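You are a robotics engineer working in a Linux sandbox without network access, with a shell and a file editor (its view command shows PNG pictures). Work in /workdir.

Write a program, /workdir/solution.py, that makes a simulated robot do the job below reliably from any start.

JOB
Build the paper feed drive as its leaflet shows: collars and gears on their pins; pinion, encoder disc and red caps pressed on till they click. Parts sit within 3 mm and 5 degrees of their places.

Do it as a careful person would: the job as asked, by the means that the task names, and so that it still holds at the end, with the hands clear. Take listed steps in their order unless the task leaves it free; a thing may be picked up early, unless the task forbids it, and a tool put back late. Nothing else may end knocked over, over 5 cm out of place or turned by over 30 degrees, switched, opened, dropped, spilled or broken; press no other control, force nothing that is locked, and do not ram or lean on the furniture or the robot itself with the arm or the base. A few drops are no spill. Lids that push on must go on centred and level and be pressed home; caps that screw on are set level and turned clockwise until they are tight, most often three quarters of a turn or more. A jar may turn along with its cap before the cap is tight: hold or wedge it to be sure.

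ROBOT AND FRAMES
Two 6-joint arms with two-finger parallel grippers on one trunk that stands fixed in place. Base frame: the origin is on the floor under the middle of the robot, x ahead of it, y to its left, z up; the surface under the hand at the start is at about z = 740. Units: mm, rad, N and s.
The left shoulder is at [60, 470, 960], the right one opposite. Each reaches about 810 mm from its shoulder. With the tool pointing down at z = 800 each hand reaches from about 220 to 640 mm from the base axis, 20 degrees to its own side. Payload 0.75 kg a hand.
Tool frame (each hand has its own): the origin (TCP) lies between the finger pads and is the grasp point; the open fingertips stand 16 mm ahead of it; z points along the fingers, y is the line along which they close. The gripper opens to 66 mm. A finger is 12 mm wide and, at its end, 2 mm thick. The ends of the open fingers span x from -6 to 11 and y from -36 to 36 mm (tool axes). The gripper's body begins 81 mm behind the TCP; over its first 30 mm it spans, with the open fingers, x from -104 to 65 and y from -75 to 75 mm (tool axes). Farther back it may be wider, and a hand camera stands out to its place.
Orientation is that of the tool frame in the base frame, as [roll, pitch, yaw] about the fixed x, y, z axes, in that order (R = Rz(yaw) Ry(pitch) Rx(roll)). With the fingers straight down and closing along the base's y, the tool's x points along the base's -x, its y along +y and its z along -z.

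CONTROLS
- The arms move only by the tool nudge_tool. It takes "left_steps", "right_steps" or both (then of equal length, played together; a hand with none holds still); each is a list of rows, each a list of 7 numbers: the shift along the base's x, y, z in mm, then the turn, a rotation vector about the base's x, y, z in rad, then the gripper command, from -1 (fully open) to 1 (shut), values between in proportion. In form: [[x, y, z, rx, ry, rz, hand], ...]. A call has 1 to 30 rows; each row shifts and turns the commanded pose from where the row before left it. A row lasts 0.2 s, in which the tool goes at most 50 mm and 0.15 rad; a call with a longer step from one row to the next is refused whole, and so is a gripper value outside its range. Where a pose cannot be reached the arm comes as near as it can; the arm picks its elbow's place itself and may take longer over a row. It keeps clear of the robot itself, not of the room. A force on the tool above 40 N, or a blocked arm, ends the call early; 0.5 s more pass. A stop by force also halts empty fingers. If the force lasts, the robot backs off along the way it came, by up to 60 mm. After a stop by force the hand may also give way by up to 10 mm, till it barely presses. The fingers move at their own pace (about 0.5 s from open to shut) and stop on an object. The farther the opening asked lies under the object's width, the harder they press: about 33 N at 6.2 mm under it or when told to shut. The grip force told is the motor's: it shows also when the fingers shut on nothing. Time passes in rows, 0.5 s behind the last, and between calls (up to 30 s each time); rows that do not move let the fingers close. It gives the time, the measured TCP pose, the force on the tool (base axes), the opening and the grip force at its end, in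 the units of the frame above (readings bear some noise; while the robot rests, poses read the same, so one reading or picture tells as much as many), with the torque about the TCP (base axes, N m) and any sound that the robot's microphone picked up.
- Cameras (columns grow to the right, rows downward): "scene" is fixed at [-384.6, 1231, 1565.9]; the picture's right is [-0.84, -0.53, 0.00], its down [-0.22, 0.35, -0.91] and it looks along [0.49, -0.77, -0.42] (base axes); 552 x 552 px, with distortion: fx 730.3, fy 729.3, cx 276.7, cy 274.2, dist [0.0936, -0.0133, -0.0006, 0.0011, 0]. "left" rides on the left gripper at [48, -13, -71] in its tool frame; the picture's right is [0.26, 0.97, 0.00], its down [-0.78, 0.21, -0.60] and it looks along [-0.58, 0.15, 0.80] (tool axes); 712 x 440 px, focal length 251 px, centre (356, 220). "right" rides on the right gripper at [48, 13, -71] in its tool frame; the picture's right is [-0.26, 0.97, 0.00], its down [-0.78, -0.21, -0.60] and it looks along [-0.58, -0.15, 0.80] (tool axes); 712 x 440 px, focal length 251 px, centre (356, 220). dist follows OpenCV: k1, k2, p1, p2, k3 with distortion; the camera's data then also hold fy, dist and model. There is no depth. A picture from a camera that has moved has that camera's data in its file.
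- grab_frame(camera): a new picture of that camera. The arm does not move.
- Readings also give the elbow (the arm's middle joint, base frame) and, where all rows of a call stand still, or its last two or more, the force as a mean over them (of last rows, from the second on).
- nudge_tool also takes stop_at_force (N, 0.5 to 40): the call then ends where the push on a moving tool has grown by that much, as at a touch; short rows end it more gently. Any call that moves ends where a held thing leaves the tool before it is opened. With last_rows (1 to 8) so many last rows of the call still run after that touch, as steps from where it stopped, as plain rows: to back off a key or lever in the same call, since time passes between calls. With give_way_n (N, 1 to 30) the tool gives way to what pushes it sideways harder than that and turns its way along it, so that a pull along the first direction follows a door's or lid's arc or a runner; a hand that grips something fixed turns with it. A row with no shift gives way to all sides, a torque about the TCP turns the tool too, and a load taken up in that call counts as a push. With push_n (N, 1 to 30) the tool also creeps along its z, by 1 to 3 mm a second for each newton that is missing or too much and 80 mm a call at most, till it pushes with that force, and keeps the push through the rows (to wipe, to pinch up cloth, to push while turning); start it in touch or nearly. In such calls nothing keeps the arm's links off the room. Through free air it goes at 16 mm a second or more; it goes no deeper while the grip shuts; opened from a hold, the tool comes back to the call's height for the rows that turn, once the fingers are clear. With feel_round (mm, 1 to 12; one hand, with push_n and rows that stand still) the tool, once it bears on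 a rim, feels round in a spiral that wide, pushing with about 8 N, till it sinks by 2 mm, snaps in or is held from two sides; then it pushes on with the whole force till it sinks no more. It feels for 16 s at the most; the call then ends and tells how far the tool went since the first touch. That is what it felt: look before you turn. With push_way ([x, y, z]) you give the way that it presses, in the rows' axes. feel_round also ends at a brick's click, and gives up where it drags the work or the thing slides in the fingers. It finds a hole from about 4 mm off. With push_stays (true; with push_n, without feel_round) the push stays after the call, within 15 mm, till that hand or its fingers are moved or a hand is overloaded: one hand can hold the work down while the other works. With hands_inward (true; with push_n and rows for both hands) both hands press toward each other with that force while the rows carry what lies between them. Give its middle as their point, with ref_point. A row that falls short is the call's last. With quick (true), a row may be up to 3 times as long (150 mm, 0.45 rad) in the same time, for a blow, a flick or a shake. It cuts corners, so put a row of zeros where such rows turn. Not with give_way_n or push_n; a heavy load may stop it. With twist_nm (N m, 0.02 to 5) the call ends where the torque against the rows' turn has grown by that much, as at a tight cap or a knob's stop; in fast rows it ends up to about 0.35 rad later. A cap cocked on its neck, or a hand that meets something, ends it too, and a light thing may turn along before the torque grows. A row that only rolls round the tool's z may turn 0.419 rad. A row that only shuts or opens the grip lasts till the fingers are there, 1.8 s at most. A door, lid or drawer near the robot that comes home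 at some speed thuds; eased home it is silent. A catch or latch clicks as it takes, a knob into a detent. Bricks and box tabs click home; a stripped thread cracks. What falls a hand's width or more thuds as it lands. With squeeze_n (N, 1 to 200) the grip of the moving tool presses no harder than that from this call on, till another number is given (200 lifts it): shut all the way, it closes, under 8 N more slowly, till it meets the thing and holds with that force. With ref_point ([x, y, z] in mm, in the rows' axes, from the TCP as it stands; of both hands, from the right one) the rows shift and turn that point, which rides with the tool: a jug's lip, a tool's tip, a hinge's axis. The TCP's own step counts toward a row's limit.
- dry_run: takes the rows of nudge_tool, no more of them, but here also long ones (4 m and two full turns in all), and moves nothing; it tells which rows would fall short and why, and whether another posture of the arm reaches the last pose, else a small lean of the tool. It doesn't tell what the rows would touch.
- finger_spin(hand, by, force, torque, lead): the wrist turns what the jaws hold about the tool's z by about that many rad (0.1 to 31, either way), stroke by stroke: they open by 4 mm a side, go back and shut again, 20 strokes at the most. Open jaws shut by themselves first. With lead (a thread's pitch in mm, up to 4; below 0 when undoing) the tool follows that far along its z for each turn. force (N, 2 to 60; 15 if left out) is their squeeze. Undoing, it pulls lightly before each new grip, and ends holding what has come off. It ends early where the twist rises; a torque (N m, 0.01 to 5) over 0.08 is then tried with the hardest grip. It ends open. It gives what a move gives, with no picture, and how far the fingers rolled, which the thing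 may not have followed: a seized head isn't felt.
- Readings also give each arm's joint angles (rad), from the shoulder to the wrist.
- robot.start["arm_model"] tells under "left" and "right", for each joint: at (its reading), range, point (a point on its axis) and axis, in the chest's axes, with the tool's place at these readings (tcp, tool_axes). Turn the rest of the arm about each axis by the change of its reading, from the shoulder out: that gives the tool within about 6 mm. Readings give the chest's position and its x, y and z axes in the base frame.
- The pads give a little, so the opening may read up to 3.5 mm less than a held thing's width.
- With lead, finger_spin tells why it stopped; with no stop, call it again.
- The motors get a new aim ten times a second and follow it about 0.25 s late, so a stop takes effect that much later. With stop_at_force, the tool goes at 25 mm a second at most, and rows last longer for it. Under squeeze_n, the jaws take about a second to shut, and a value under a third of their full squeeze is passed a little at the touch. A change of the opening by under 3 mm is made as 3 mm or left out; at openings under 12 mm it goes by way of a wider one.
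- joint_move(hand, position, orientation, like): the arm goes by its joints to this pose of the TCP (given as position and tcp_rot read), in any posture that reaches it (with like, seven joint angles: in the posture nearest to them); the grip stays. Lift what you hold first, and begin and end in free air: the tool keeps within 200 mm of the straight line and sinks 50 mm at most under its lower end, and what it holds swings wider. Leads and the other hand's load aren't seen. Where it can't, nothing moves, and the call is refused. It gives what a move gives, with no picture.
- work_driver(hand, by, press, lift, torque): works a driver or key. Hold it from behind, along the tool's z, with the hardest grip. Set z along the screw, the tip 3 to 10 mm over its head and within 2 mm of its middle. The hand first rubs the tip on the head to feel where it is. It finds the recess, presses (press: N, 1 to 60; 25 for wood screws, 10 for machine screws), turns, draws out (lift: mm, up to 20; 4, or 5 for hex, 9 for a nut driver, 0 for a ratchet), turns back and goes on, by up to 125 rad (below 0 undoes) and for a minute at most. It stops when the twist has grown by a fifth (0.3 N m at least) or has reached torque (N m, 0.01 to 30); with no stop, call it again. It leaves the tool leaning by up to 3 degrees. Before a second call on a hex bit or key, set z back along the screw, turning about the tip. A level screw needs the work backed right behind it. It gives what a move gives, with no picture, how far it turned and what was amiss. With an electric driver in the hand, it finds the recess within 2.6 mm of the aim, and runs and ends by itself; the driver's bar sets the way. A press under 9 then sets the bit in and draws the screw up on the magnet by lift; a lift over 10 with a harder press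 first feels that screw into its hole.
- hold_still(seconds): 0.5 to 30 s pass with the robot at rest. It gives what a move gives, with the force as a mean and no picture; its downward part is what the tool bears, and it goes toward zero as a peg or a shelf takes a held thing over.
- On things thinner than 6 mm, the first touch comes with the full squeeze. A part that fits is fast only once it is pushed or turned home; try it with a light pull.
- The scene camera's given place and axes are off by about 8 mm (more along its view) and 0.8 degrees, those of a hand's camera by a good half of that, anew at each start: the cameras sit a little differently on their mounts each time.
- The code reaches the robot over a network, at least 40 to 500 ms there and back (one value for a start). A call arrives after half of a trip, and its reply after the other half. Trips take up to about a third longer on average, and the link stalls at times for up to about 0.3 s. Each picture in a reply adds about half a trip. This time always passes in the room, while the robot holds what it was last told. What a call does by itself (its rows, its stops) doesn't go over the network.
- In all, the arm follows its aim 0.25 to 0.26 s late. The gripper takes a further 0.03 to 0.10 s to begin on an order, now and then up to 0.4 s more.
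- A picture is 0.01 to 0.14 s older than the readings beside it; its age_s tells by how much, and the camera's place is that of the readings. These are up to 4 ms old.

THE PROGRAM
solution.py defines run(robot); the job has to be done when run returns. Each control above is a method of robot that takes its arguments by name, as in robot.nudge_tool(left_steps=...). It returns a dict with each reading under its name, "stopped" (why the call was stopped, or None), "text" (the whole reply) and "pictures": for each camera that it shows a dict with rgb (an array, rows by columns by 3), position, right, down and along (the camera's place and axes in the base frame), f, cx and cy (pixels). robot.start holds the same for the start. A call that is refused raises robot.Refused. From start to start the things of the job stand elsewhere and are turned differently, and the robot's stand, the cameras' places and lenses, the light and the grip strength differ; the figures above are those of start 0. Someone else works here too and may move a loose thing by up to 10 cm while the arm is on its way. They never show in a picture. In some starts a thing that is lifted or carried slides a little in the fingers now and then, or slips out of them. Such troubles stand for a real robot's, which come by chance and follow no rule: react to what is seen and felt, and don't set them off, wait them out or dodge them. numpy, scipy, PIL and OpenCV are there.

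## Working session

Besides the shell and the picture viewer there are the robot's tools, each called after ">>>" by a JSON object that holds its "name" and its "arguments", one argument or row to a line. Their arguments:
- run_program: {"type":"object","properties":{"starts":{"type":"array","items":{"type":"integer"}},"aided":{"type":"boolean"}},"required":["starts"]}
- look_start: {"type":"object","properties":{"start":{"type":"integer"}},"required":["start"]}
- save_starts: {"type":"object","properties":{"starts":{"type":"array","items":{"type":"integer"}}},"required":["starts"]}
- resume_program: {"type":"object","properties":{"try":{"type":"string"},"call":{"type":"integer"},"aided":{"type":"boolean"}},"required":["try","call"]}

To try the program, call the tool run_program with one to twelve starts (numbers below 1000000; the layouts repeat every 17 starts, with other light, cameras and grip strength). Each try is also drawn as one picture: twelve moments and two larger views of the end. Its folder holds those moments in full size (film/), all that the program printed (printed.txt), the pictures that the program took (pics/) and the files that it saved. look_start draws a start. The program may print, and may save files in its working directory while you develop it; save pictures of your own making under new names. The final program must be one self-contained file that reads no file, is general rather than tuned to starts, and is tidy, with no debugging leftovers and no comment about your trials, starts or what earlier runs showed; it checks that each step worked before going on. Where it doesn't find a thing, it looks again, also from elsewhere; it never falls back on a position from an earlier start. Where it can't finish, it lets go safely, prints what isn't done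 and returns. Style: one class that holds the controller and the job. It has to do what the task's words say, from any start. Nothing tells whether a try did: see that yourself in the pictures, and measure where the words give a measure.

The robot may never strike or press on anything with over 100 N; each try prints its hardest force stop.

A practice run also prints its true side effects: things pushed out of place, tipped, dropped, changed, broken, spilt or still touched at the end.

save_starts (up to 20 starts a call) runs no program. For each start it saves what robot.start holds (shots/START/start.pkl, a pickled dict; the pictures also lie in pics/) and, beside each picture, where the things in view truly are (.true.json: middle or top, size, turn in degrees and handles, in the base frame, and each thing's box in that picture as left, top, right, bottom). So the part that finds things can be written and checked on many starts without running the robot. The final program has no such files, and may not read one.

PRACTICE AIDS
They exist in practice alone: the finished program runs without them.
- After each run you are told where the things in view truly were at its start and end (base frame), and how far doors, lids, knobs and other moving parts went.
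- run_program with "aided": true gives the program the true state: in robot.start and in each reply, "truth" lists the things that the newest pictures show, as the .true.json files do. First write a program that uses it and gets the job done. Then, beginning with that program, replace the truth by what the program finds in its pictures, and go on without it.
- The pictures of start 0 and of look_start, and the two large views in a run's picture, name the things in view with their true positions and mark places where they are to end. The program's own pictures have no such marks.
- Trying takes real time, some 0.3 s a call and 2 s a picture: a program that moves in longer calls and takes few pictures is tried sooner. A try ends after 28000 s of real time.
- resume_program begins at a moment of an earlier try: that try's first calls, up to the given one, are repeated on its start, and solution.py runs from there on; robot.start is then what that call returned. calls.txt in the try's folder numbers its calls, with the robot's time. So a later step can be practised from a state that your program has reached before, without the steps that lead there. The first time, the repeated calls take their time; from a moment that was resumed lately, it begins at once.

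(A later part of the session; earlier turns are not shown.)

```bash
cd /workdir && sed -n 1,430p main.py
```

```text
from parts import *
from collections import Counter
from itertools import product
from scipy.ndimage import maximum_filter1d
from scipy.spatial import cKDTree

WIDE_OPEN = 66
LEANS = (0.47, 0.33, 0.56, 0.18, 0.63)
QUARTER = np.pi / 2
BENT_ELBOW = 1.05  # with a straighter arm, joint friction reads as so much force that a firm push is stopped
# Ways to handle a fallen part: the lean of the fingers, its pitch when taken and its pitch when let go.
STANDING_UP = [(0.6, -QUARTER, -0.2), (0.5, -QUARTER, -0.28), (0.38, -QUARTER, -0.36),
               (-0.8, QUARTER, 0.22), (-0.65, QUARTER, 0.34)]
SHIFTING = [(lean, pitch, pitch) for lean in (0.45, 0.15, -0.15, -0.45) for pitch in (-QUARTER, QUARTER)]
MOVING = [(lean, 0.0, 0.0) for lean in (*LEANS, 0.0, -0.3)]
TIPPING = [(0.55, np.pi, -1.9), (0.4, np.pi, -2.0)]
# How far a held part may be from where it is thought to be: shifts and tilts, in its own axes.
JUST_TAKEN, HELD, SLID = (2, 2, .5, .003, .003), (1, 1, .5, .01, .01), (3, 1, 3, .02, .12)
TRIAL_SHIFTS = ((-0.8, 0), (-1.3, 0), (-0.8, 0.9), (-0.8, -0.9), (-2.2, 0), (0.3, 0), (-1.5, 1.6), (-1.5, -1.6))
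STATIONS = [(-70, 40), (-110, 190), (10, 200), (-110, 320), (30, 330)]


def raised(pose, height):
    return frame(None, UP * height) @ pose


def grip_width(kind):
    return 2 * KINDS[kind].tiers[-1][0] - 1.2


def stroke(kind, room=10):
    """The openings between which the fingers close on a part."""
    return grip_width(kind) + room, grip_width(kind) + 1


def hold_of(kind, lean, pitch=0.0):
    """The pose in the tool frame of a part that is taken with this lean; it stands, lies or is upside down."""
    axes = tool_axes(0.0, lean).T
    tips = np.array([5.0 - 2.0 * np.clip(lean / 0.4, -1, 1), 0, 13])
    if abs(np.sin(pitch)) > 0.5:
        foot = [-7.3 * np.sign(pitch), 0, KINDS[kind].tiers[0][0] - 3.8]
    else:
        foot = [0, 0, height_of(kind) * (abs(pitch) > 1) - KINDS[kind].grip]
    return frame(axes @ about(1, pitch), tips + axes @ foot)


def footing(kind, hold, pitch):
    """The pose in the tool frame of the ground under a held part when that is pitched by this much."""
    axes, points = hold[:3, :3] @ about(1, -pitch), points_of(Record(kind=kind, pose=hold))
    middle, tips = carry(hold, UP * height_of(kind) / 2), np.array(FINGER_HULLS[0])[:2]
    lowest = min((points @ axes[:, 2]).min(), (tips @ axes[:, 2]).min() - 0.3)
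    return frame(axes, middle + axes[:, 2] * (lowest - middle @ axes[:, 2]))


def posed(kind, middle, heading, pitch):
    axes = about(2, heading) @ about(1, pitch)
    return frame(axes, middle - axes[:, 2] * height_of(kind) / 2)


def end_for_end(part):
    return part.pose @ frame(about(1, np.pi), UP * height_of(part.kind))


def release_place(seat):
    """Where the fingers may let a part go: low on the plate the other pins are in their way."""
    return seat + UP * 6 * (seat[2] < 15)


def effort_for(kind):
    return 3.0 if kind in FIRM_FITS else 1.0


def heading_of(tool):
    return np.arctan2(tool[0, 1], -tool[1, 1])


def ground_of(part):
    return np.array([*middle_of(part)[:2], points_of(part)[:, 2].min()])


def points_of(part):
    return carry(part.pose, np.vstack(skins(part.kind)))


class Job:
    def __init__(self, robot):
        self.robot, self.fitted, self.loose, self.last_seen = robot, [], [], None
        self.arms = [self.start_arm(hand) for hand in SIDE]
        self.busy, self.clicked, self.sought, self.fallen = self.arms[0], False, Counter(), set()

    # ------------------------------------------------------------ moving

    def start_arm(self, hand):
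        """What is known of an arm: its readings, the command it follows, and the errors of both."""
        arm = Record(hand=hand, grip=-1.0, load=None, away=False, white=np.zeros(3))
        self.note(arm, self.robot.start)
        arm.aim, arm.give = self.resting_aim(arm), np.ones(7)
        arm.give_doubt = np.diag(np.array([1.5, 1.5, 2, .004, .004, .005, .15, .3, .12, .2, .3, .3, .3]) ** 2)
        mount = camera_mount(hand)
        arm.mount = inv(align(make_view(self.robot.start["pictures"][hand]), lambda eye: finger_outline(arm.opening),
                              inv(mount), mount[:3, 3], [4, 4, 4, .005, .005, .005], search=45).pose)
        arm.state, arm.doubt, arm.looked = np.zeros(10), None, inverse(hand, arm.read)
        return arm

    def resting_aim(self, arm):
        """The command that an arm follows at the start and after a stop: one that just bears its weight."""
        q = inverse(arm.hand, arm.read)
        return forward(arm.hand, q + 0.88 * sag_and_slack(arm.hand, q)[0])[0]

    def note(self, arm, reply):
        axes = Rotation.from_euler("xyz", reply[arm.hand + "_tcp_rot"]).as_matrix()
        arm.read, arm.opening = frame(axes, reply[arm.hand + "_position"]), reply[arm.hand + "_grip_width"]
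        arm.wrench = np.r_[reply[arm.hand + "_force"], 1000 * np.array(reply[arm.hand + "_moment"])]

    def board(self, arm):
        """The board's pose in the base frame. The state holds six joint offsets, then its place and yaw."""
        return frame(about(2, arm.state[9]), arm.state[6:9])

    def pose_at(self, arm, q):
        return inv(self.board(arm)) @ forward(arm.hand, q + arm.state[:6])[0]

    def tool(self, arm):
        """Where the tool truly is, in the board frame."""
        return self.pose_at(arm, inverse(arm.hand, arm.read))

    def joints(self, arm, pose):
        return inverse(arm.hand, self.board(arm) @ pose) - arm.state[:6]

    def send(self, arm, aims):
        """Commands one pose for each row; tells whether the robot stopped short."""
        self.busy = arm
        for first in range(0, len(aims), 30):
            rows = []
            for aim in aims[first:first + 30]:
                rows.append([*map(float, step_of(aim @ inv(arm.aim), arm.aim[:3, 3])), arm.grip])
                arm.aim = aim
            reply = self.robot.nudge_tool(**{arm.hand + "_steps": rows})
            self.note(arm, reply)
            self.clicked |= "snap" in reply["text"] or "click" in reply["text"]
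            if reply["stopped"]:
                arm.aim = self.resting_aim(arm)
                arm.give_doubt[:6, :6] += np.diag(np.array([4, 4, 6, .01, .01, .01]) ** 2)
            if arm.load is not None and arm.opening < grip_width(arm.load.kind) - 4:
                kind, arm.load, self.last_seen = arm.load.kind, None, self.tool(arm)[:3, 3]
                self.fallen.add(kind)
                raise RuntimeError(f"the {kind} slipped out of the fingers")
            if reply["stopped"]:
                return True
        return False

    def timed(self, arm, corners, pace):
        """Poses along a path through joint space, one for each row, slow at both ends."""
        fine = np.vstack([np.linspace(a, b, 2 + int(np.abs(b - a).max() / 0.1)) for a, b in zip(corners, corners[1:])])
        poses = [forward(arm.hand, q)[0] for q in fine]
        steps = np.array([step_of(b @ inv(a), a[:3, 3]) for a, b in zip(poses, poses[1:])])
        length = np.r_[0, np.cumsum(np.maximum(np.linalg.norm(steps[:, :3], axis=1),
                                               290 * np.linalg.norm(steps[:, 3:], axis=1)) + 1e-6)]
        strides = []
        while sum(strides) < length[-1]:
            count = len(strides) + 1
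            strides = [min(pace, 15.0 * (i + 1), 3.5 * (count - i) ** 1.5) for i in range(count)]
        marks = np.cumsum(strides) * length[-1] / sum(strides)
        return [forward(arm.hand, [np.interp(mark, length, column) for column in fine.T])[0] for mark in marks]

    def aim_for(self, arm, q, way=0.0):
        """The joint command that holds the arm at q, having come there moving the given way."""
        sag, slack = sag_and_slack(arm.hand, q)
        return q + arm.give[0] * sag + way * arm.give[1:] * slack

    def drive(self, arm, legs, pace=38.0, free=True):
        """Moves through legs of joint angles, slowing between them; a free move also refines the arm's model."""
        q, last, aims = inverse(arm.hand, arm.read), inverse(arm.hand, arm.aim), []
        for leg in legs:
            corners = []
            for goal in leg:
                change, way = goal - q, np.clip((goal - q) / CREEP, -1, 1)
                corners += [self.aim_for(arm, q, way), self.aim_for(arm, goal, way)]
                q = goal
            aims += self.timed(arm, [last, corners[0]], 38.0)[:-1] if np.abs(corners[0] - last).max() > 0.045 else []
            aims += [forward(arm.hand, corners[0])[0]] + self.timed(arm, corners, pace)
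            last = corners[-1]
        arm.away = False
        stopped = self.send(arm, aims + [aims[-1], forward(arm.hand, self.aim_for(arm, q))[0]])
        if free and stopped:
            raise RuntimeError(f"the {arm.hand} arm was stopped on its way")
        if free:
            self.learn(arm, q, change, way, len(aims))

    def learn(self, arm, goal, change, way, rows):
        """Corrects the assumed command, sag and friction by how far a move fell short (a Kalman update)."""
        (pose, slope), (sag, slack) = forward(arm.hand, goal), sag_and_slack(arm.hand, goal)
        miss = slope @ (goal - inverse(arm.hand, arm.read))
        effect = np.c_[-np.eye(6, 3), -np.vstack([np.zeros((3, 3)), pose[:3, :3]]), slope @ sag, slope * way * slack]
        stuck = slope * (0.0007 + 1.5 * slack * np.exp(-np.abs(change) / 0.003))
        arm.give_doubt[:6, :6] += np.diag(JITTER ** 2) * 0.015 * rows
        spread = effect @ arm.give_doubt @ effect.T + np.diag(JITTER ** 2) + stuck @ stuck.T
        surprise = max(1.0, miss @ np.linalg.solve(spread, miss) / 25)
        gain = arm.give_doubt @ effect.T @ np.linalg.inv(spread * surprise)
        step = gain @ miss
        arm.give_doubt -= gain @ effect @ arm.give_doubt
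        if surprise > 3:
            unexplained = np.linalg.solve(effect[:, :6], miss)
            arm.give_doubt[:6, :6] += np.outer(unexplained, unexplained)
        arm.give = np.clip(arm.give + step[6:], 0.4, 1.8)
        arm.aim = frame(arm.aim[:3, :3] @ turn(step[3:6]), arm.aim[:3, 3] + step[:3])

    def move(self, arm, pose, pace=38.0, free=True):
        """Moves the tool straight to a nearby pose in the board frame."""
        start = self.tool(arm)
        step = step_of(pose @ inv(start), start[:3, 3])
        shares = np.linspace(0, 1, 2 + int(np.linalg.norm(step[:3]) / 25))[1:]
        leg = [self.joints(arm, shifted(share * step, start[:3, 3]) @ start) for share in shares]
        self.drive(arm, [leg], pace, free)

    def travel(self, arm, pose):
        """Goes up as far as is needed to pass over everything, across, and straight down to the pose."""
        start, obstacles = self.tool(arm), self.obstacles()
        a, b = self.joints(arm, start), self.joints(arm, pose)
        count = 2 + int(max(np.linalg.norm((pose - start)[:3, 3]) / 25, np.abs(b - a).max() / 0.2))
        stations = [self.pose_at(arm, q) for q in np.linspace(a, b, count)]
        opening, heights = max(arm.opening, 33 * (1 - arm.grip)), []
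        for station, height in zip(stations, np.linspace(start[2, 3], pose[2, 3], count)):
            while height < 260 and self.clearance(arm, raised(station, height - station[2, 3]), opening, obstacles,
                                                  arm.load, floor=20) < 14:
                height += 4
            heights.append(height)
        level = np.minimum(np.maximum.accumulate(heights), np.maximum.accumulate(heights[::-1])[::-1])
        level = np.minimum(maximum_filter1d(level, 3), max(heights))
        across = [self.joints(arm, raised(station, z - station[2, 3])) for station, z in zip(stations, level)]
        legs = [across[1:]]
        if level[0] > start[2, 3] + 3:
            legs.insert(0, [self.joints(arm, raised(start, (level[0] - start[2, 3]) / 2)), across[0]])
        if level[-1] > pose[2, 3] + 0.5:
            legs.append([self.joints(arm, raised(pose, (level[-1] - pose[2, 3]) / 2)), b])
        self.drive(arm, legs)

    def settle(self, arm, pose, tolerance):
        """Moves to a nearby pose, again and again until the tool lies closely above or on it."""
        for _ in range(4):
            self.move(arm, pose, pace=12)
            if np.linalg.norm((self.tool(arm) - pose)[:3, 3] * [1, 1, 0.5]) < tolerance:
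                break

    def push(self, arm, pose, force, sway=0.0):
        """Bears down with a force, over or under a pose: each joint's aim lies off by its torque.

        Swaying that force outward and inward by some share of it frees a part that jams on its pin.
        """
        q = self.joints(arm, raised(pose, (self.tool(arm) - pose)[2, 3]))
        tool, slope = forward(arm.hand, q)
        outward = unit((tool[:3, 3] - shoulder(arm.hand)) * [1, 1, 0])
        resting, aims = self.aim_for(arm, q, np.clip(-force * slope[2] / 200, -1, 1)), [arm.aim]
        for share in (0, sway, -sway, 0) if sway else (0,):
            aim = resting + force * (share * outward - UP) @ slope[:3] / STIFFNESS
            aims += self.timed(arm, [inverse(arm.hand, aims[-1]), aim], 8)
            aims += aims[-1:] * 2
        self.send(arm, aims[1:])

    def ease(self, arm):
        """Takes the force off and leaves the tool where it is."""
        eased = self.aim_for(arm, inverse(arm.hand, arm.read))
        self.send(arm, self.timed(arm, [inverse(arm.hand, arm.aim), eased], 15))

    def set_grip(self, arm, opening):
        arm.grip = float(np.clip(1 - opening / 33, -1, 1))
        self.send(arm, [arm.aim])

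    # ------------------------------------------------------------ room to move

    def obstacles(self, but=None):
        return np.vstack([furniture()] + [points_of(part) for part in self.fitted + self.loose if part is not but])

    def clearance(self, arm, pose, opening, obstacles, load=None, floor=None):
        """How far the hand and its load stay from the obstacles, from the robot's stand and from a floor."""
        solids = hand_solids(*np.rint(np.atleast_1d(opening))) + ([] if load is None else [load.solid])
        near = carry(inv(pose), obstacles[np.linalg.norm(obstacles - carry(pose, [-20, 0, -60]), axis=1) < 150])
        gaps = [(near @ solid.equations[:, :3].T + solid.equations[:, 3]).max(axis=1).min(initial=50) for solid in solids]
        corners = carry(pose, np.vstack([solid.points for solid in solids]))
        body = carry(pose, np.vstack([solid.points for solid in solids[2:4]]))
        gaps += [(body[:, 2] - PLATE_TOP * on_plate(body, 15)).min() - 4, 50 if floor is None else corners[:, 2].min() - floor]
        body = carry(self.board(arm), body)
        gaps += [np.maximum(body[:, 0] - STAND_FRONT, body[:, 2] - STAND_TOP).min() - 12,
                 np.linalg.norm(body[:, :2] - shoulder(arm.hand)[:2], axis=1).min() - 125]
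        return min(gaps)

    def bearing(self, arm, point):
        """The heading from the shoulder to a point, in the board frame."""
        x, y, _ = point - carry(inv(self.board(arm)), shoulder(arm.hand))
        return np.arctan2(y, x)

    # ------------------------------------------------------------ looking

    def viewpoint(self, arm, target, height, slant=0.0):
        """An easy pose from which the hand camera has the target well above the fingers in its picture."""
        choices = []
        for lean, aside, sideways in product((0.2, 0.35, 0.5, 0.65), (0.25, 0.5, 0.8, 1.2), {slant, -slant}):
            pose = frame(tool_axes(self.bearing(arm, target) + aside * SIDE[arm.hand], lean))
            ray = (pose @ arm.mount)[:3, :3] @ [sideways, 0.25 * min(sideways * SIDE[arm.hand], 0) - 0.42, 1]
            pose[:3, 3] = target + ray * height / ray[2] - carry(pose, arm.mount[:3, 3])
            gap = self.clearance(arm, pose, WIDE_OPEN, furniture(), floor=15)
            choices.append((strain(self.joints(arm, pose)) + max(0, 25 - gap) / 10 + 0.1 * aside - 0.3 * lean, pose))
        return min(choices, key=lambda choice: choice[0])

    def picture(self, arm):
        view = make_view(self.robot.grab_frame(camera=arm.hand)["pictures"][arm.hand])
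        mask_fingers(view, arm.mount, arm.opening)
        return view

    def locate(self, arm, view, start=None):
        """Fits the board to the picture and corrects the arm's joint offsets by it (a Kalman update)."""
        tool, axes, q = self.tool(arm), self.board(arm)[:3, :3], inverse(arm.hand, arm.read)
        slope = forward(arm.hand, q)[1]
        slope = np.c_[np.vstack([axes.T @ slope[:3], axes.T @ slope[3:]]), np.vstack([-axes.T, np.zeros((3, 3))]),
                      -np.r_[np.cross(UP, tool[:3, 3]), UP]]
        gone, arm.looked = min(np.linalg.norm(q - arm.looked), 1.5), q
        arm.doubt[:6, :6] += np.diag((np.array([1, 2, 2, 3, 3, 3]) * (0.0003 + 0.0012 * gone)) ** 2)
        doubt = slope @ arm.doubt @ slope.T + np.diag(np.array([.3, .3, .3, .002, .002, .002]) ** 2)
        expected = inv(tool @ arm.mount)
        blockers = [c for part in self.loose for c in cylinders_of(part.kind, ground_of(part), -2)]
        if arm.load is not None:
            blockers += cylinders_of(arm.load.kind, carry(tool, arm.load.pose[:3, 3]), -2)
        view.fit = fit = align(view, lambda eye: board_outline(eye, self.fitted, blockers), expected, tool[:3, 3], doubt,
                               search=0 if start is not None else int(np.clip(8 * np.trace(doubt) ** 0.5, 8, 36)),
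                               start=start, noise=2.0)
        view.step = np.zeros(6)
        view.good = fit.support > 0.3 and fit.count > 12
        if view.good:
            view.step = -step_of(inv(expected) @ fit.pose, tool[:3, 3])
            gain = arm.doubt @ slope.T @ np.linalg.inv(doubt)
            arm.state = arm.state + gain @ view.step
            arm.doubt = arm.doubt - gain @ (doubt - np.linalg.inv(fit.information + np.linalg.inv(doubt))) @ gain.T
        view.pose = inv(self.tool(arm) @ arm.mount)
        return view

    def look(self, arm):
        view = self.locate(arm, self.picture(arm))
        mat = mat_tone(view)
        if mat is not None:
            arm.white = mat - [0, 0.36, 0]
        sort_colours(view, arm.white)
        return view

    def find_board(self, arm):
        """Looks down at the table from one place after another until mat and plate are recognised."""
        side = SIDE[arm.hand]
        for x, y, heading in ((370, 120, -0.55), (330, 220, -0.45), (420, 60, -0.6), (400, 330, -0.1), (330, 60, -0.7)):
            self.drive(arm, [[inverse(arm.hand, frame(tool_axes(heading * side, 0.62), [x, y * side, 965]))]])
            view = self.picture(arm)
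            camera = arm.read @ arm.mount
            rough = find_mat(view, camera)
            if rough is None:
                continue
            fit = align(view, lambda eye: board_outline(eye, []), inv(camera) @ rough, np.zeros(3),
                        [8, 8, 12, .05, .05, .03], search=24)
            if fit.support < 0.5 or fit.count < 250:
                continue
            arm.state = np.r_[np.zeros(6), rough[:3, 3], np.arctan2(rough[1, 0], rough[0, 0])]
            arm.doubt = np.diag(np.array([.015, .025, .025, .035, .035, .035, 30, 30, 5, .06]) ** 2)
            if self.locate(arm, view, fit.pose).good:
                self.locate(arm, view, fit.pose)
                return view
        raise RuntimeError("the plate was not found")

    def park(self, arm):
        """Takes a hand to its own side, high over the table."""
        if not arm.away:
            side = SIDE[arm.hand]
            home = frame(tool_axes(0.25 * side, 0.35), [370, 400 * side, 950])
            if arm.doubt is None:
                aside = frame(arm.read[:3, :3], [340, 400 * side, max(arm.read[2, 3], 990)])
                self.drive(arm, [[inverse(arm.hand, aside), inverse(arm.hand, home)]])
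            else:
                self.travel(arm, inv(self.board(arm)) @ home)
            arm.away = True

    def call_on(self, arm):
        """Gives one arm the table to itself."""
        for other in self.arms:
            if other is not arm:
                self.park(other)
        if arm.doubt is None:
            self.find_board(arm)
            self.scan(arm, self.look(arm))

    # ------------------------------------------------------------ finding the parts

    def scan(self, arm, view):
        """Brings the list of loose parts up to date with a picture."""
        things = self.loose + self.fitted
        if arm.load is not None:
            things = things + [Record(kind=arm.load.kind, pose=self.tool(arm) @ arm.load.pose)]
        masks = [silhouette(view, thing, 2.0) for thing in things]
        layers, explained, kept = np.sum(masks, axis=0), view.free == 0, []
        for part, mask in zip(self.loose, masks):
            seen = match(view, part, layers > mask) if mask.any() else None
            if seen and seen.seen > 0.6 and seen.fill < 0.3:
                self.last_seen = middle_of(part)
            else:
                kept.append(part)
                explained |= mask & part.sure
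        for mask in masks[len(self.loose):]:
            explained |= mask
        for part in new_parts(view, explained, self.needed()):
            for other in self.loose:
                if (other.kind == part.kind and np.linalg.norm(middle_of(other) - middle_of(part)) < 25
                        and other.pose[:3, 2] @ part.pose[:3, 2] < -0.7):
                    part.pose = end_for_end(part)
            kept = [other for other in kept if np.linalg.norm(middle_of(other) - middle_of(part)) > 12] + [part]
        self.loose = kept

    def needed(self):
        return Counter(kind for kind, _, _ in LEAFLET[len(self.fitted):])

    def missing(self):
        return self.needed() - Counter(part.kind for part in self.loose if part.sure)

    def look_at(self, target, height, slant=0.0):
        """Looks at a place with the hand that has it easiest; one that is at work already is preferred."""
        choices = [(*self.viewpoint(arm, target, height, slant), arm) for arm in self.arms if arm.doubt is not None]
        _, pose, arm = min(choices, key=lambda choice: choice[0] + 0.7 * choice[2].away)
        self.call_on(arm)
        arm.grip = -1.0
        self.travel(arm, pose)
        view = self.look(arm)
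        self.scan(arm, view)
        return view

    def look_closer(self):
        """Takes a close look from the side at each part that could be taken for another."""
        for slant in (0.6, 0.85):
```

```bash
cd /workdir && sed -n 430,849p main.py
```

```text
        for slant in (0.6, 0.85):
            for part in [part for part in self.loose if not part.sure]:
                if self.missing() and any(part is other for other in self.loose):
                    self.look_at(middle_of(part), 150, slant)

    def survey(self, height, slant=0.0):
        """Looks over the mat and round it, first where a part was last seen, until none is missing."""
        spots = [np.array([x, y * side, 0.0]) for side in (-1, 1) for x, y in STATIONS[::side]]
        if self.last_seen is not None:
            near = self.last_seen * [1, 1, 0]
            spots = [near] + sorted(spots, key=lambda spot: np.linalg.norm(spot - near))
        for spot in spots:
            if not self.missing():
                break
            if spot[1] > 0 and self.arms[0].doubt is None:
                self.call_on(self.arms[0])
            self.look_at(spot, height, slant)
            if not self.missing() - Counter(part.kind for part in self.loose if not part.sure):
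                self.look_closer()
        self.look_closer()

    # ------------------------------------------------------------ planning

    def best_pose(self, arm, ground, place, opening, obstacles, headings=None, effort=0.0):
        """The easiest tool pose that has a level frame, given in the tool's, at a place; a cost over 1 is too high.

        The more effort is to be spent there, the more a straight elbow counts against a pose.
        """
        near = obstacles[np.linalg.norm(obstacles - place, axis=1) < 190]
        side, backward = SIDE[arm.hand], ground[2, 0] < -0.05
        outward, best = self.bearing(arm, place) + np.pi * backward, (np.inf, None)
        if headings is None:
            asides, liking = sorted(np.arange(-2.4, 2.5, 0.13), key=lambda aside: abs(aside - 0.4)), 1.0
        else:
            asides, liking = (side * (np.array(headings) - outward) + np.pi) % (2 * np.pi) - np.pi, 0.2
        for aside in asides:
            pose = frame(about(2, outward + aside * side), place) @ inv(ground)
            cost = liking * (0.1 * abs(aside - 0.4) + 0.35 * (aside < 0 and not backward))
            if cost < best[0]:
                cost += 0.7 * max(strain(self.joints(arm, raised(pose, z))) for z in (0, 50))
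            if cost < best[0]:
                cost += 0.03 * max(0.0, 5.5 - self.clearance(arm, pose, opening, near)) ** 2
            cost += max(0.0, 1 - cost) * np.clip(effort * (BENT_ELBOW - self.joints(arm, pose)[2]), 0, 0.95)
            if cost < best[0]:
                best = cost, pose
        return best

    def ways(self, kind, place, opening, obstacles, among=None, effort=0.0, limit=1.0):
        """For each arm and lean that can hold a part upright at a place: the cost and the tool's pose."""
        found = {}
        for index, lean in product(range(len(self.arms)), LEANS) if among is None else among:
            cost, pose = self.best_pose(self.arms[index], hold_of(kind, lean), place, opening, obstacles, None, effort)
            if cost < limit:
                found[index, lean] = Record(cost=cost + 0.4 * abs(lean - LEANS[0]), pose=pose)
        return found

    def ways_to_take(self, part, among=None):
        return self.ways(part.kind, part.pose[:3, 3], stroke(part.kind), self.obstacles(part), among)

    def free_spots(self, part):
        """Places on the mat with room for a part, the roomiest first."""
        spots = ground_grid(MAT[0] + 20, MAT[1] - 20, MAT[2] + 20, MAT[3] - 20, 8).reshape(-1, 3)
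        spots = spots[~on_plate(spots)]
        room = cKDTree(self.obstacles(part)[:, :2]).query(spots[:, :2])[0]
        for other in self.loose:
            room[np.linalg.norm(spots - middle_of(other) * [1, 1, 0], axis=1) < 25] *= other is part
        chosen = []
        for index in np.argsort(-room):
            if room[index] > KINDS[part.kind].tiers[0][0] + 7 and all(np.linalg.norm(spots[index] - spot) > 35 for spot in chosen):
                chosen.append(spots[index])
        return chosen

    def relays(self, part, at_pin, seat):
        """Plans that set a standing part down where an arm can take it to its pin."""
        kind, taking, obstacles, plans = part.kind, self.ways_to_take(part), self.obstacles(part), []
        for spot in sorted(self.free_spots(part), key=lambda spot: abs(spot[1] - seat[1]))[:12] if taking else []:
            onward = self.ways(kind, spot, grip_width(kind) + 14, obstacles, at_pin)
            for key, way in self.ways(kind, spot, grip_width(kind) + 14, obstacles, taking).items() if onward else []:
                cost = 0.4 + way.cost + taking[key].cost + min(onward[k].cost + at_pin[k].cost for k in onward)
                plans.append(Record(cost=cost, arm=self.arms[key[0]], part=part, pose=taking[key].pose,
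                                    pitch=0.0, spot=spot, heading=heading_of(way.pose), pitch_after=0.0))
        return plans

    def turnings(self, part, choices, dodges=((0, 0),)):
        """Plans that take a part in one of these ways and let it go on a free spot well within the arm's reach."""
        kind, axis, obstacles, plans = part.kind, part.pose[:3, 2], self.obstacles(part), []
        spots = self.free_spots(part)[:14]
        for arm, (lean, pitch, pitch_after) in product(self.arms, choices):
            hold, takings = hold_of(kind, lean, pitch), []
            headings = [np.arctan2(axis[1], axis[0]) + np.pi * (pitch < 0)] if abs(axis[2]) < 0.5 else None
            for ahead, up in dodges:
                ground = footing(kind, hold, pitch) @ frame(None, [-ahead, 0, -up])
                cost, pose = self.best_pose(arm, ground, ground_of(part), stroke(kind), obstacles, headings)
                takings.append((cost + 0.025 * abs(ahead) + 0.04 * up, pose))
            cost, pose = min(takings, key=lambda taking: taking[0])
            for spot in spots if cost < 1.2 else []:
                foot_outward = self.bearing(arm, spot) + np.pi * (np.sin(pitch_after) > 0) + np.linspace(-0.8, 0.8, 7)
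                putting, put = self.best_pose(arm, footing(kind, hold, pitch_after), spot, grip_width(kind) + 14, obstacles,
                                              foot_outward if pitch == pitch_after != 0 else None)
                reach = np.linalg.norm((carry(self.board(arm), spot) - shoulder(arm.hand))[:2])
                if putting < 1:
                    plans.append(Record(cost=cost + putting + abs(reach - 470) / 400 + 0.15 * arm.away, arm=arm, part=part,
                                        pose=pose, pitch=pitch, spot=spot, heading=heading_of(put), pitch_after=pitch_after))
        return plans

    def options(self, kind, seat):
        """Lists of plans for a part of this kind, from the most direct to the most roundabout."""
        at_pin = self.ways(kind, release_place(seat), grip_width(kind) + 7, self.obstacles(), None, effort_for(kind), 1.6)
        limit = max(1.0, min((way.cost for way in at_pin.values()), default=0) + 0.3)
        at_pin = {key: way for key, way in at_pin.items() if way.cost < limit}
        parts = [part for part in self.loose if part.kind == kind and part.sure]
        standing = [part for part in parts if upright(part)]
        plans = [Record(cost=way.cost + at_pin[key].cost + 0.15 * self.arms[key[0]].away, arm=self.arms[key[0]],
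                        part=part, pose=way.pose, pitch=0.0, spot=None)
                 for part in standing for key, way in self.ways_to_take(part, at_pin).items()]
        for part in standing:
            if all(plan.cost > 0.8 for plan in plans):
                plans += self.relays(part, at_pin, seat)
        yield plans
        for part in standing:
            yield self.turnings(part, MOVING, list(product((0, -2.5, 2.5), (0, 2, min(height_of(kind) - 5.5, 4.5)))))
        for part in parts:
            if abs(part.pose[2, 2]) < 0.5:
                yield self.turnings(part, STANDING_UP)
                yield self.turnings(part, SHIFTING, list(product((0, -2.5, 2.5, -5, 5), (0, 1.5))))
            elif not upright(part):
                yield self.turnings(part, TIPPING)
        for part in parts:
            for other in sorted(self.loose, key=lambda other: np.linalg.norm(middle_of(other) - middle_of(part)))[1:4]:
                if other.sure and upright(other) and np.linalg.norm(middle_of(other) - middle_of(part)) < 70:
                    yield self.turnings(other, MOVING)

    def plan(self, kind, seat):
        """Which part to take, with which arm and pose, and where to set it down unless it goes to its pin."""
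        for plans in self.options(kind, seat):
            if plans:
                return min(plans, key=lambda plan: plan.cost)
        for part in self.loose:
            part.sure &= part.kind != kind
        raise RuntimeError(f"no way was found to take the {kind} to its pin")

    # ------------------------------------------------------------ handling

    def take(self, arm, part, pose, pitch):
        """Closes in on a part, looking twice on the way, and grips it."""
        kind, width = part.kind, grip_width(part.kind)
        roomy = self.clearance(arm, pose, width + 15, self.obstacles(part)) > 3.5
        self.call_on(arm)
        arm.grip = 1 - (width + (15 if roomy else 10)) / 33
        self.travel(arm, raised(pose, 42))
        for height in (16, 2.5):
            view = self.look(arm)
            self.scan(arm, view)
            seen = fit_part(view, kind, part.pose)
            lying = fit_lying(view, seen) if upright(part) else seen
            if lying.score > max(seen.score + 0.1, 0.66):
                part.pose = lying.pose
                raise RuntimeError(f"the {kind} lies on its side")
            if seen.score < 0.55 or not any(part is other for other in self.loose):
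                self.doubt_part(part, f"the {kind} is no longer where it was")
            pose, part.pose = seen.pose @ inv(part.pose) @ pose, seen.pose
            gap = self.clearance(arm, pose, (arm.opening, width + 1), self.obstacles(part))
            if gap < -1 or strain(self.joints(arm, pose)) > 1.6:
                raise RuntimeError(f"there is no room to take the {kind} this way")
            self.settle(arm, raised(pose, height), 1.2 + 0.15 * height)
        self.move(arm, pose, pace=8, free=False)
        self.set_grip(arm, 0)
        tool = self.tool(arm)
        load = Record(kind=kind, pose=inv(tool) @ posed(kind, middle_of(part), heading_of(tool), pitch), reversed=False)
        if abs(arm.opening - width) > 3 or self.fit_load(arm, load, self.look(arm), JUST_TAKEN) < 0.36:
            self.doubt_part(part, f"the fingers did not close on the {kind}")
        arm.load, self.loose = load, [other for other in self.loose if other is not part]

    def doubt_part(self, part, why):
        part.sure, self.last_seen = False, middle_of(part)
        raise RuntimeError(why)

    def fit_load(self, arm, load, view, doubt=HELD):
        """Measures how a part sits between the fingers, allowing that it may have slid; gives the fit's support."""
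        fit = fit_held(view, load, arm.mount, arm.opening, doubt)
        if fit.support < 0.45:
            slid = fit_held(view, load, arm.mount, arm.opening, SLID)
            fit = slid if slid.support > fit.support + 0.22 else fit
        if fit.support > 0.36:
            load.pose = arm.mount @ fit.pose
        load.solid = ConvexHull(points_of(load))
        return fit.support

    def load_at(self, arm):
        return carry(self.tool(arm), arm.load.pose[:3, 3])

    def holding(self, arm, place, like):
        """The tool pose, headed like another one, that has the held part upright at a place."""
        return frame(about(2, heading_of(like)), place) @ inv(arm.load.pose)

    def let_go(self, arm, room):
        """Opens the fingers by some room and lifts them off."""
        width, arm.load = arm.opening if arm.load is None else grip_width(arm.load.kind), None
        self.set_grip(arm, width + room)
        self.move(arm, raised(self.tool(arm), 12), pace=8, free=False)

    def set_down(self, arm, spot, heading, pitch):
        """Puts the held part on a free spot of the mat, pitched by so much; it then tips to its nearest rest."""
        kind, ground = arm.load.kind, frame(about(2, heading), spot)
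        self.travel(arm, raised(ground @ inv(footing(kind, arm.load.pose, pitch)), 30))
        view = self.look(arm)
        self.fit_load(arm, arm.load, view)
        self.scan(arm, view)
        pose = ground @ inv(footing(kind, arm.load.pose, pitch))
        if self.clearance(arm, pose, arm.opening + 10, self.obstacles(), arm.load) < 1:
            raise RuntimeError(f"there is no room to set the {kind} down")
        self.settle(arm, raised(pose, 5), 2.5)
        self.move(arm, raised(pose, -2), pace=4, free=False)
        rest = QUARTER * round(pitch / QUARTER)
        middle = carry(self.tool(arm) @ arm.load.pose, UP * height_of(kind) / 2)
        middle[2] = KINDS[kind].tiers[0][0] if abs(rest) == QUARTER else height_of(kind) / 2
        part = Record(kind=kind, pose=posed(kind, middle, heading, rest + np.pi * arm.load.reversed), sure=pitch == 0)
        self.loose.append(part)
        self.last_seen = middle
        self.let_go(arm, 10)
        self.move(arm, raised(self.tool(arm), 45))
        self.scan(arm, self.look(arm))
        return part

    def sink(self, arm, goal, like):
        """Lowers the held part along its pin by short ways, with a light straight push where it sticks."""
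        pushes, stride = [2.5, 4.0], 8.0
        while self.load_at(arm)[2] > goal[2] + 2.5:
            level = self.load_at(arm)[2]
            target = max(goal[2], level - stride)
            self.move(arm, self.holding(arm, [*goal[:2], target], like), pace=6, free=False)
            place, stride = self.load_at(arm), 16.0
            if place[2] > (level + target) / 2 and place[2] > goal[2] + 2.5:
                if not pushes or np.linalg.norm((place - goal)[:2]) > 3:
                    break
                self.push(arm, self.holding(arm, goal, like), pushes.pop(0))
                stride = 8.0

    def thread(self, arm, pin, seat):
        """Lowers the held part lightly onto a pin, from slightly different places until it slides down; presses it."""
        kind, top = arm.load.kind, np.array([*PINS[pin][:2], PLATE_TOP + PINS[pin][2] + 1.5])
        obstacles, opening, outward = self.obstacles(), grip_width(kind) + 7, about(2, self.bearing(arm, top))
        lowest, deep = release_place(seat), max(top[2] - 9, seat[2] + 5)
        _, like = self.best_pose(arm, arm.load.pose, lowest, opening, obstacles, effort=effort_for(kind))
        self.travel(arm, self.holding(arm, top + UP * 12, like))
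        for attempt, shift in enumerate(TRIAL_SHIFTS):
            self.fit_load(arm, arm.load, self.look(arm), SLID if attempt == 5 else HELD)
            pose = self.holding(arm, lowest, like)
            if self.clearance(arm, pose, arm.opening, obstacles) < 0 or strain(self.joints(arm, pose)) > 1.6:
                raise RuntimeError(f"the {kind} has shifted too far in the fingers")
            aim = self.holding(arm, top + outward[:, :2] @ shift, like)
            self.settle(arm, raised(aim, 3), 0.9)
            self.move(arm, raised(aim, -6), pace=4, free=False)
            if 1.5 < top[2] - self.load_at(arm)[2] < 4.5:
                self.push(arm, self.holding(arm, top, like), 2.5)
            if top[2] - self.load_at(arm)[2] > 4.0:
                goal = seat + UP * (kind not in PRESS_FITS)
                while goal[2] < lowest[2] + 9 and self.clearance(arm, self.holding(arm, goal, like), opening, obstacles) < 1.5:
                    goal = goal + 2 * UP
                self.sink(arm, goal, like)
                on_pin = self.load_at(arm)[2] < deep and np.linalg.norm((self.load_at(arm) - top)[:2]) < 3.5
                if on_pin and goal[2] == seat[2]:
                    self.press(arm, self.holding(arm, seat, like), (4,) if kind in FIRM_FITS else (7, 10, 13, 16))
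                if self.clicked or on_pin and self.load_at(arm)[2] < deep + 1:
                    return
            self.move(arm, raised(aim, 6), pace=12, free=False)
        arm.load.reversed = self.may_be_reversed(kind) and not KINDS[kind].bored
        raise RuntimeError(f"the {kind} would not go onto its pin")

    def may_be_reversed(self, kind):
        """Both ends of some parts look alike: after a fall, only trying one tells which way up it is."""
        return kind in self.fallen and len(KINDS[kind].tiers) == 1

    def press(self, arm, pose, forces, sway=0.0):
        """Pushes down at a pose, harder and harder, until something clicks or the tool slides or backs off."""
        for force in forces:
            off = (self.tool(arm) - pose)[:3, 3]
            if self.clicked or np.hypot(*off[:2]) > 4.5 or off[2] > 8:
                break
            self.push(arm, pose, force, sway * (force > 7))
        self.ease(arm)

    def press_on_top(self, arm, part, height, forces):
        """Presses a part down its pin with the fingertips, on both sides of the pin if that stands out."""
        top, choices = part.pose[:3, 3] + UP * (height + height_of(part.kind)), []
        obstacles = self.obstacles(part)
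        obstacles = obstacles[np.linalg.norm((obstacles - top)[:, :2], axis=1) > PIN_RADIUS + 1]
        for lean in (*LEANS, 0.7):
            tips = frame(tool_axes(0.0, lean).T, FINGER_HULLS[0][1])
            cost, pose = self.best_pose(arm, tips, top, 15, obstacles, effort=effort_for(part.kind))
            choices.append((cost + 0.3 * lean, pose))
        pose = min(choices, key=lambda choice: choice[0])[1]
        arm.grip = 1 - 14 / 33
        self.travel(arm, raised(pose, 16))
        self.look(arm)
        self.settle(arm, raised(pose, 3.5), 0.9)
        self.set_grip(arm, 2 * PIN_RADIUS + 1.5 if KINDS[part.kind].bored else 0)
        self.move(arm, raised(pose, -2), pace=4, free=False)
        self.press(arm, pose, forces, sway=0.25)
        self.let_go(arm, 7)

    def inspect(self, arm, part, pin, like):
        """How high over its seat a part sits, or None if it is not on its pin; a second look is from elsewhere."""
        self.travel(arm, frame(like[:3, :3], part.pose[:3, 3] + UP * 75 - 65 * about(2, heading_of(like))[:, 0]))
        view = self.look(arm)
        height = height_on_pin(view, part, pin, self.fitted[:-1])
        if height is None or height > 3.5:
            self.travel(arm, self.viewpoint(arm, middle_of(part), 140, 0.6)[1])
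            view = self.look(arm)
            height = height_on_pin(view, part, pin, self.fitted[:-1])
        self.scan(arm, view)
        return height

    def mount(self, arm, pin, seat):
        """Puts the held part on its pin, presses it if it is to click, and checks that it sits there."""
        kind, self.clicked = arm.load.kind, False
        part = Record(kind=kind, pose=frame(None, seat))
        try:
            self.thread(arm, pin, seat)
        except RuntimeError as trouble:
            if arm.load is not None or np.linalg.norm((self.tool(arm)[:3, 3] - seat)[:2]) > 15:
                raise
            print(trouble)
        like = self.tool(arm)
        self.let_go(arm, 7)
        self.fitted.append(part)
        try:
            height = self.drive_home(arm, part, pin, like)
        except RuntimeError as trouble:
            print(trouble)
            height = None
        if height is None or height > 3.5:
            self.fitted.pop()
            self.last_seen = seat
            raise RuntimeError(f"the {kind} does not sit on its pin")
        if kind in PRESS_FITS and not self.clicked:
            print(f"the {kind} is down on its pin but has not clicked")
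            if self.may_be_reversed(kind):
                self.loose.append(Record(kind=kind, pose=end_for_end(self.fitted.pop()), sure=True))

    def drive_home(self, arm, part, pin, like):
        """Inspects a part on its pin, pressing on its top while it is not home; gives its height over the seat."""
        clicks, height = part.kind in PRESS_FITS, self.inspect(arm, part, pin, like)
        for _ in range(2 if self.may_be_reversed(part.kind) else 5):
            if height is None or height < 3.5 and (self.clicked or not clicks):
                break
            self.press_on_top(arm, part, max(height, 0), (2.5, 6, 9, 11, 13, 16, 19, 22) if clicks else (2.5, 5, 8))
            height = self.inspect(arm, part, pin, like)
        return height

    def recover(self, arm):
        """Brings a hand into the free, empty, after something went wrong."""
        if arm.doubt is None:
            return
        if arm.load is None and arm.grip > 0.9:
            self.set_grip(arm, arm.opening + 10)
        tool = self.tool(arm)
        if tool[2, 3] < 75:
            self.move(arm, raised(tool, 80 - tool[2, 3]), pace=12, free=False)
        self.move(arm, raised(self.tool(arm), 10), pace=12)
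        if arm.load is not None:
            kind, choices = arm.load.kind, []
            for spot, pitch in product(self.free_spots(arm.load)[:14], (0.0, -0.25, 0.25, -QUARTER, QUARTER)):
                cost, pose = self.best_pose(arm, footing(kind, arm.load.pose, pitch), spot, arm.opening + 14, self.obstacles())
                choices.append((cost + np.linalg.norm(spot) / 600 + 0.5 * abs(pitch), spot, heading_of(pose), pitch))
            self.set_down(arm, *min(choices, key=lambda choice: choice[0])[1:]).sure = False

    # ------------------------------------------------------------ the job

    def advance(self, failures):
        """Makes one move toward the leaflet's next step."""
        kind, pin, level = LEAFLET[len(self.fitted)]
        seat = np.array([*PINS[pin][:2], PLATE_TOP + level])
        if self.arms[1].doubt is None:
            self.call_on(self.arms[1])
        if kind in self.missing() or self.missing() - self.sought:
            self.survey(210 - 30 * (failures % 3), 0.3 * (failures % 2))
        self.sought = self.missing()
        if self.arms[0].doubt is None:
            self.call_on(self.arms[0])
        plan = self.plan(kind, seat)
        if not upright(plan.part):
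            self.fallen.add(plan.part.kind)
        self.take(plan.arm, plan.part, plan.pose, plan.pitch)
        if plan.spot is None:
            self.mount(plan.arm, pin, seat)
        else:
            self.set_down(plan.arm, plan.spot, plan.heading, plan.pitch_after)

    def build(self):
        for arm in self.arms:
            self.park(arm)
        moves, failures, troubled = 0, 0, False
        while len(self.fitted) < len(LEAFLET) and moves < 20 and failures < 10:
            done = len(self.fitted)
            try:
                if troubled:
                    self.recover(self.busy)
                troubled = False
                self.advance(failures)
            except Exception as trouble:
                print(trouble)
                troubled = True
            moves, failures = (0, 0) if len(self.fitted) > done else (moves + 1, failures + troubled)
        self.finish(troubled)

    def finish(self, troubled):
        """Leaves the hands empty and clear, and tells what is not done."""
        for _ in range(3):
            try:
                if troubled:
                    self.recover(self.busy)
                for arm in sorted(self.arms, key=lambda arm: arm is not self.busy):
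                    self.park(arm)
                break
            except Exception as trouble:
                print(trouble)
                troubled = True
        for kind, pin, _ in LEAFLET[len(self.fitted):]:
            print(f"not done: the {kind} on the {pin} pin")
```

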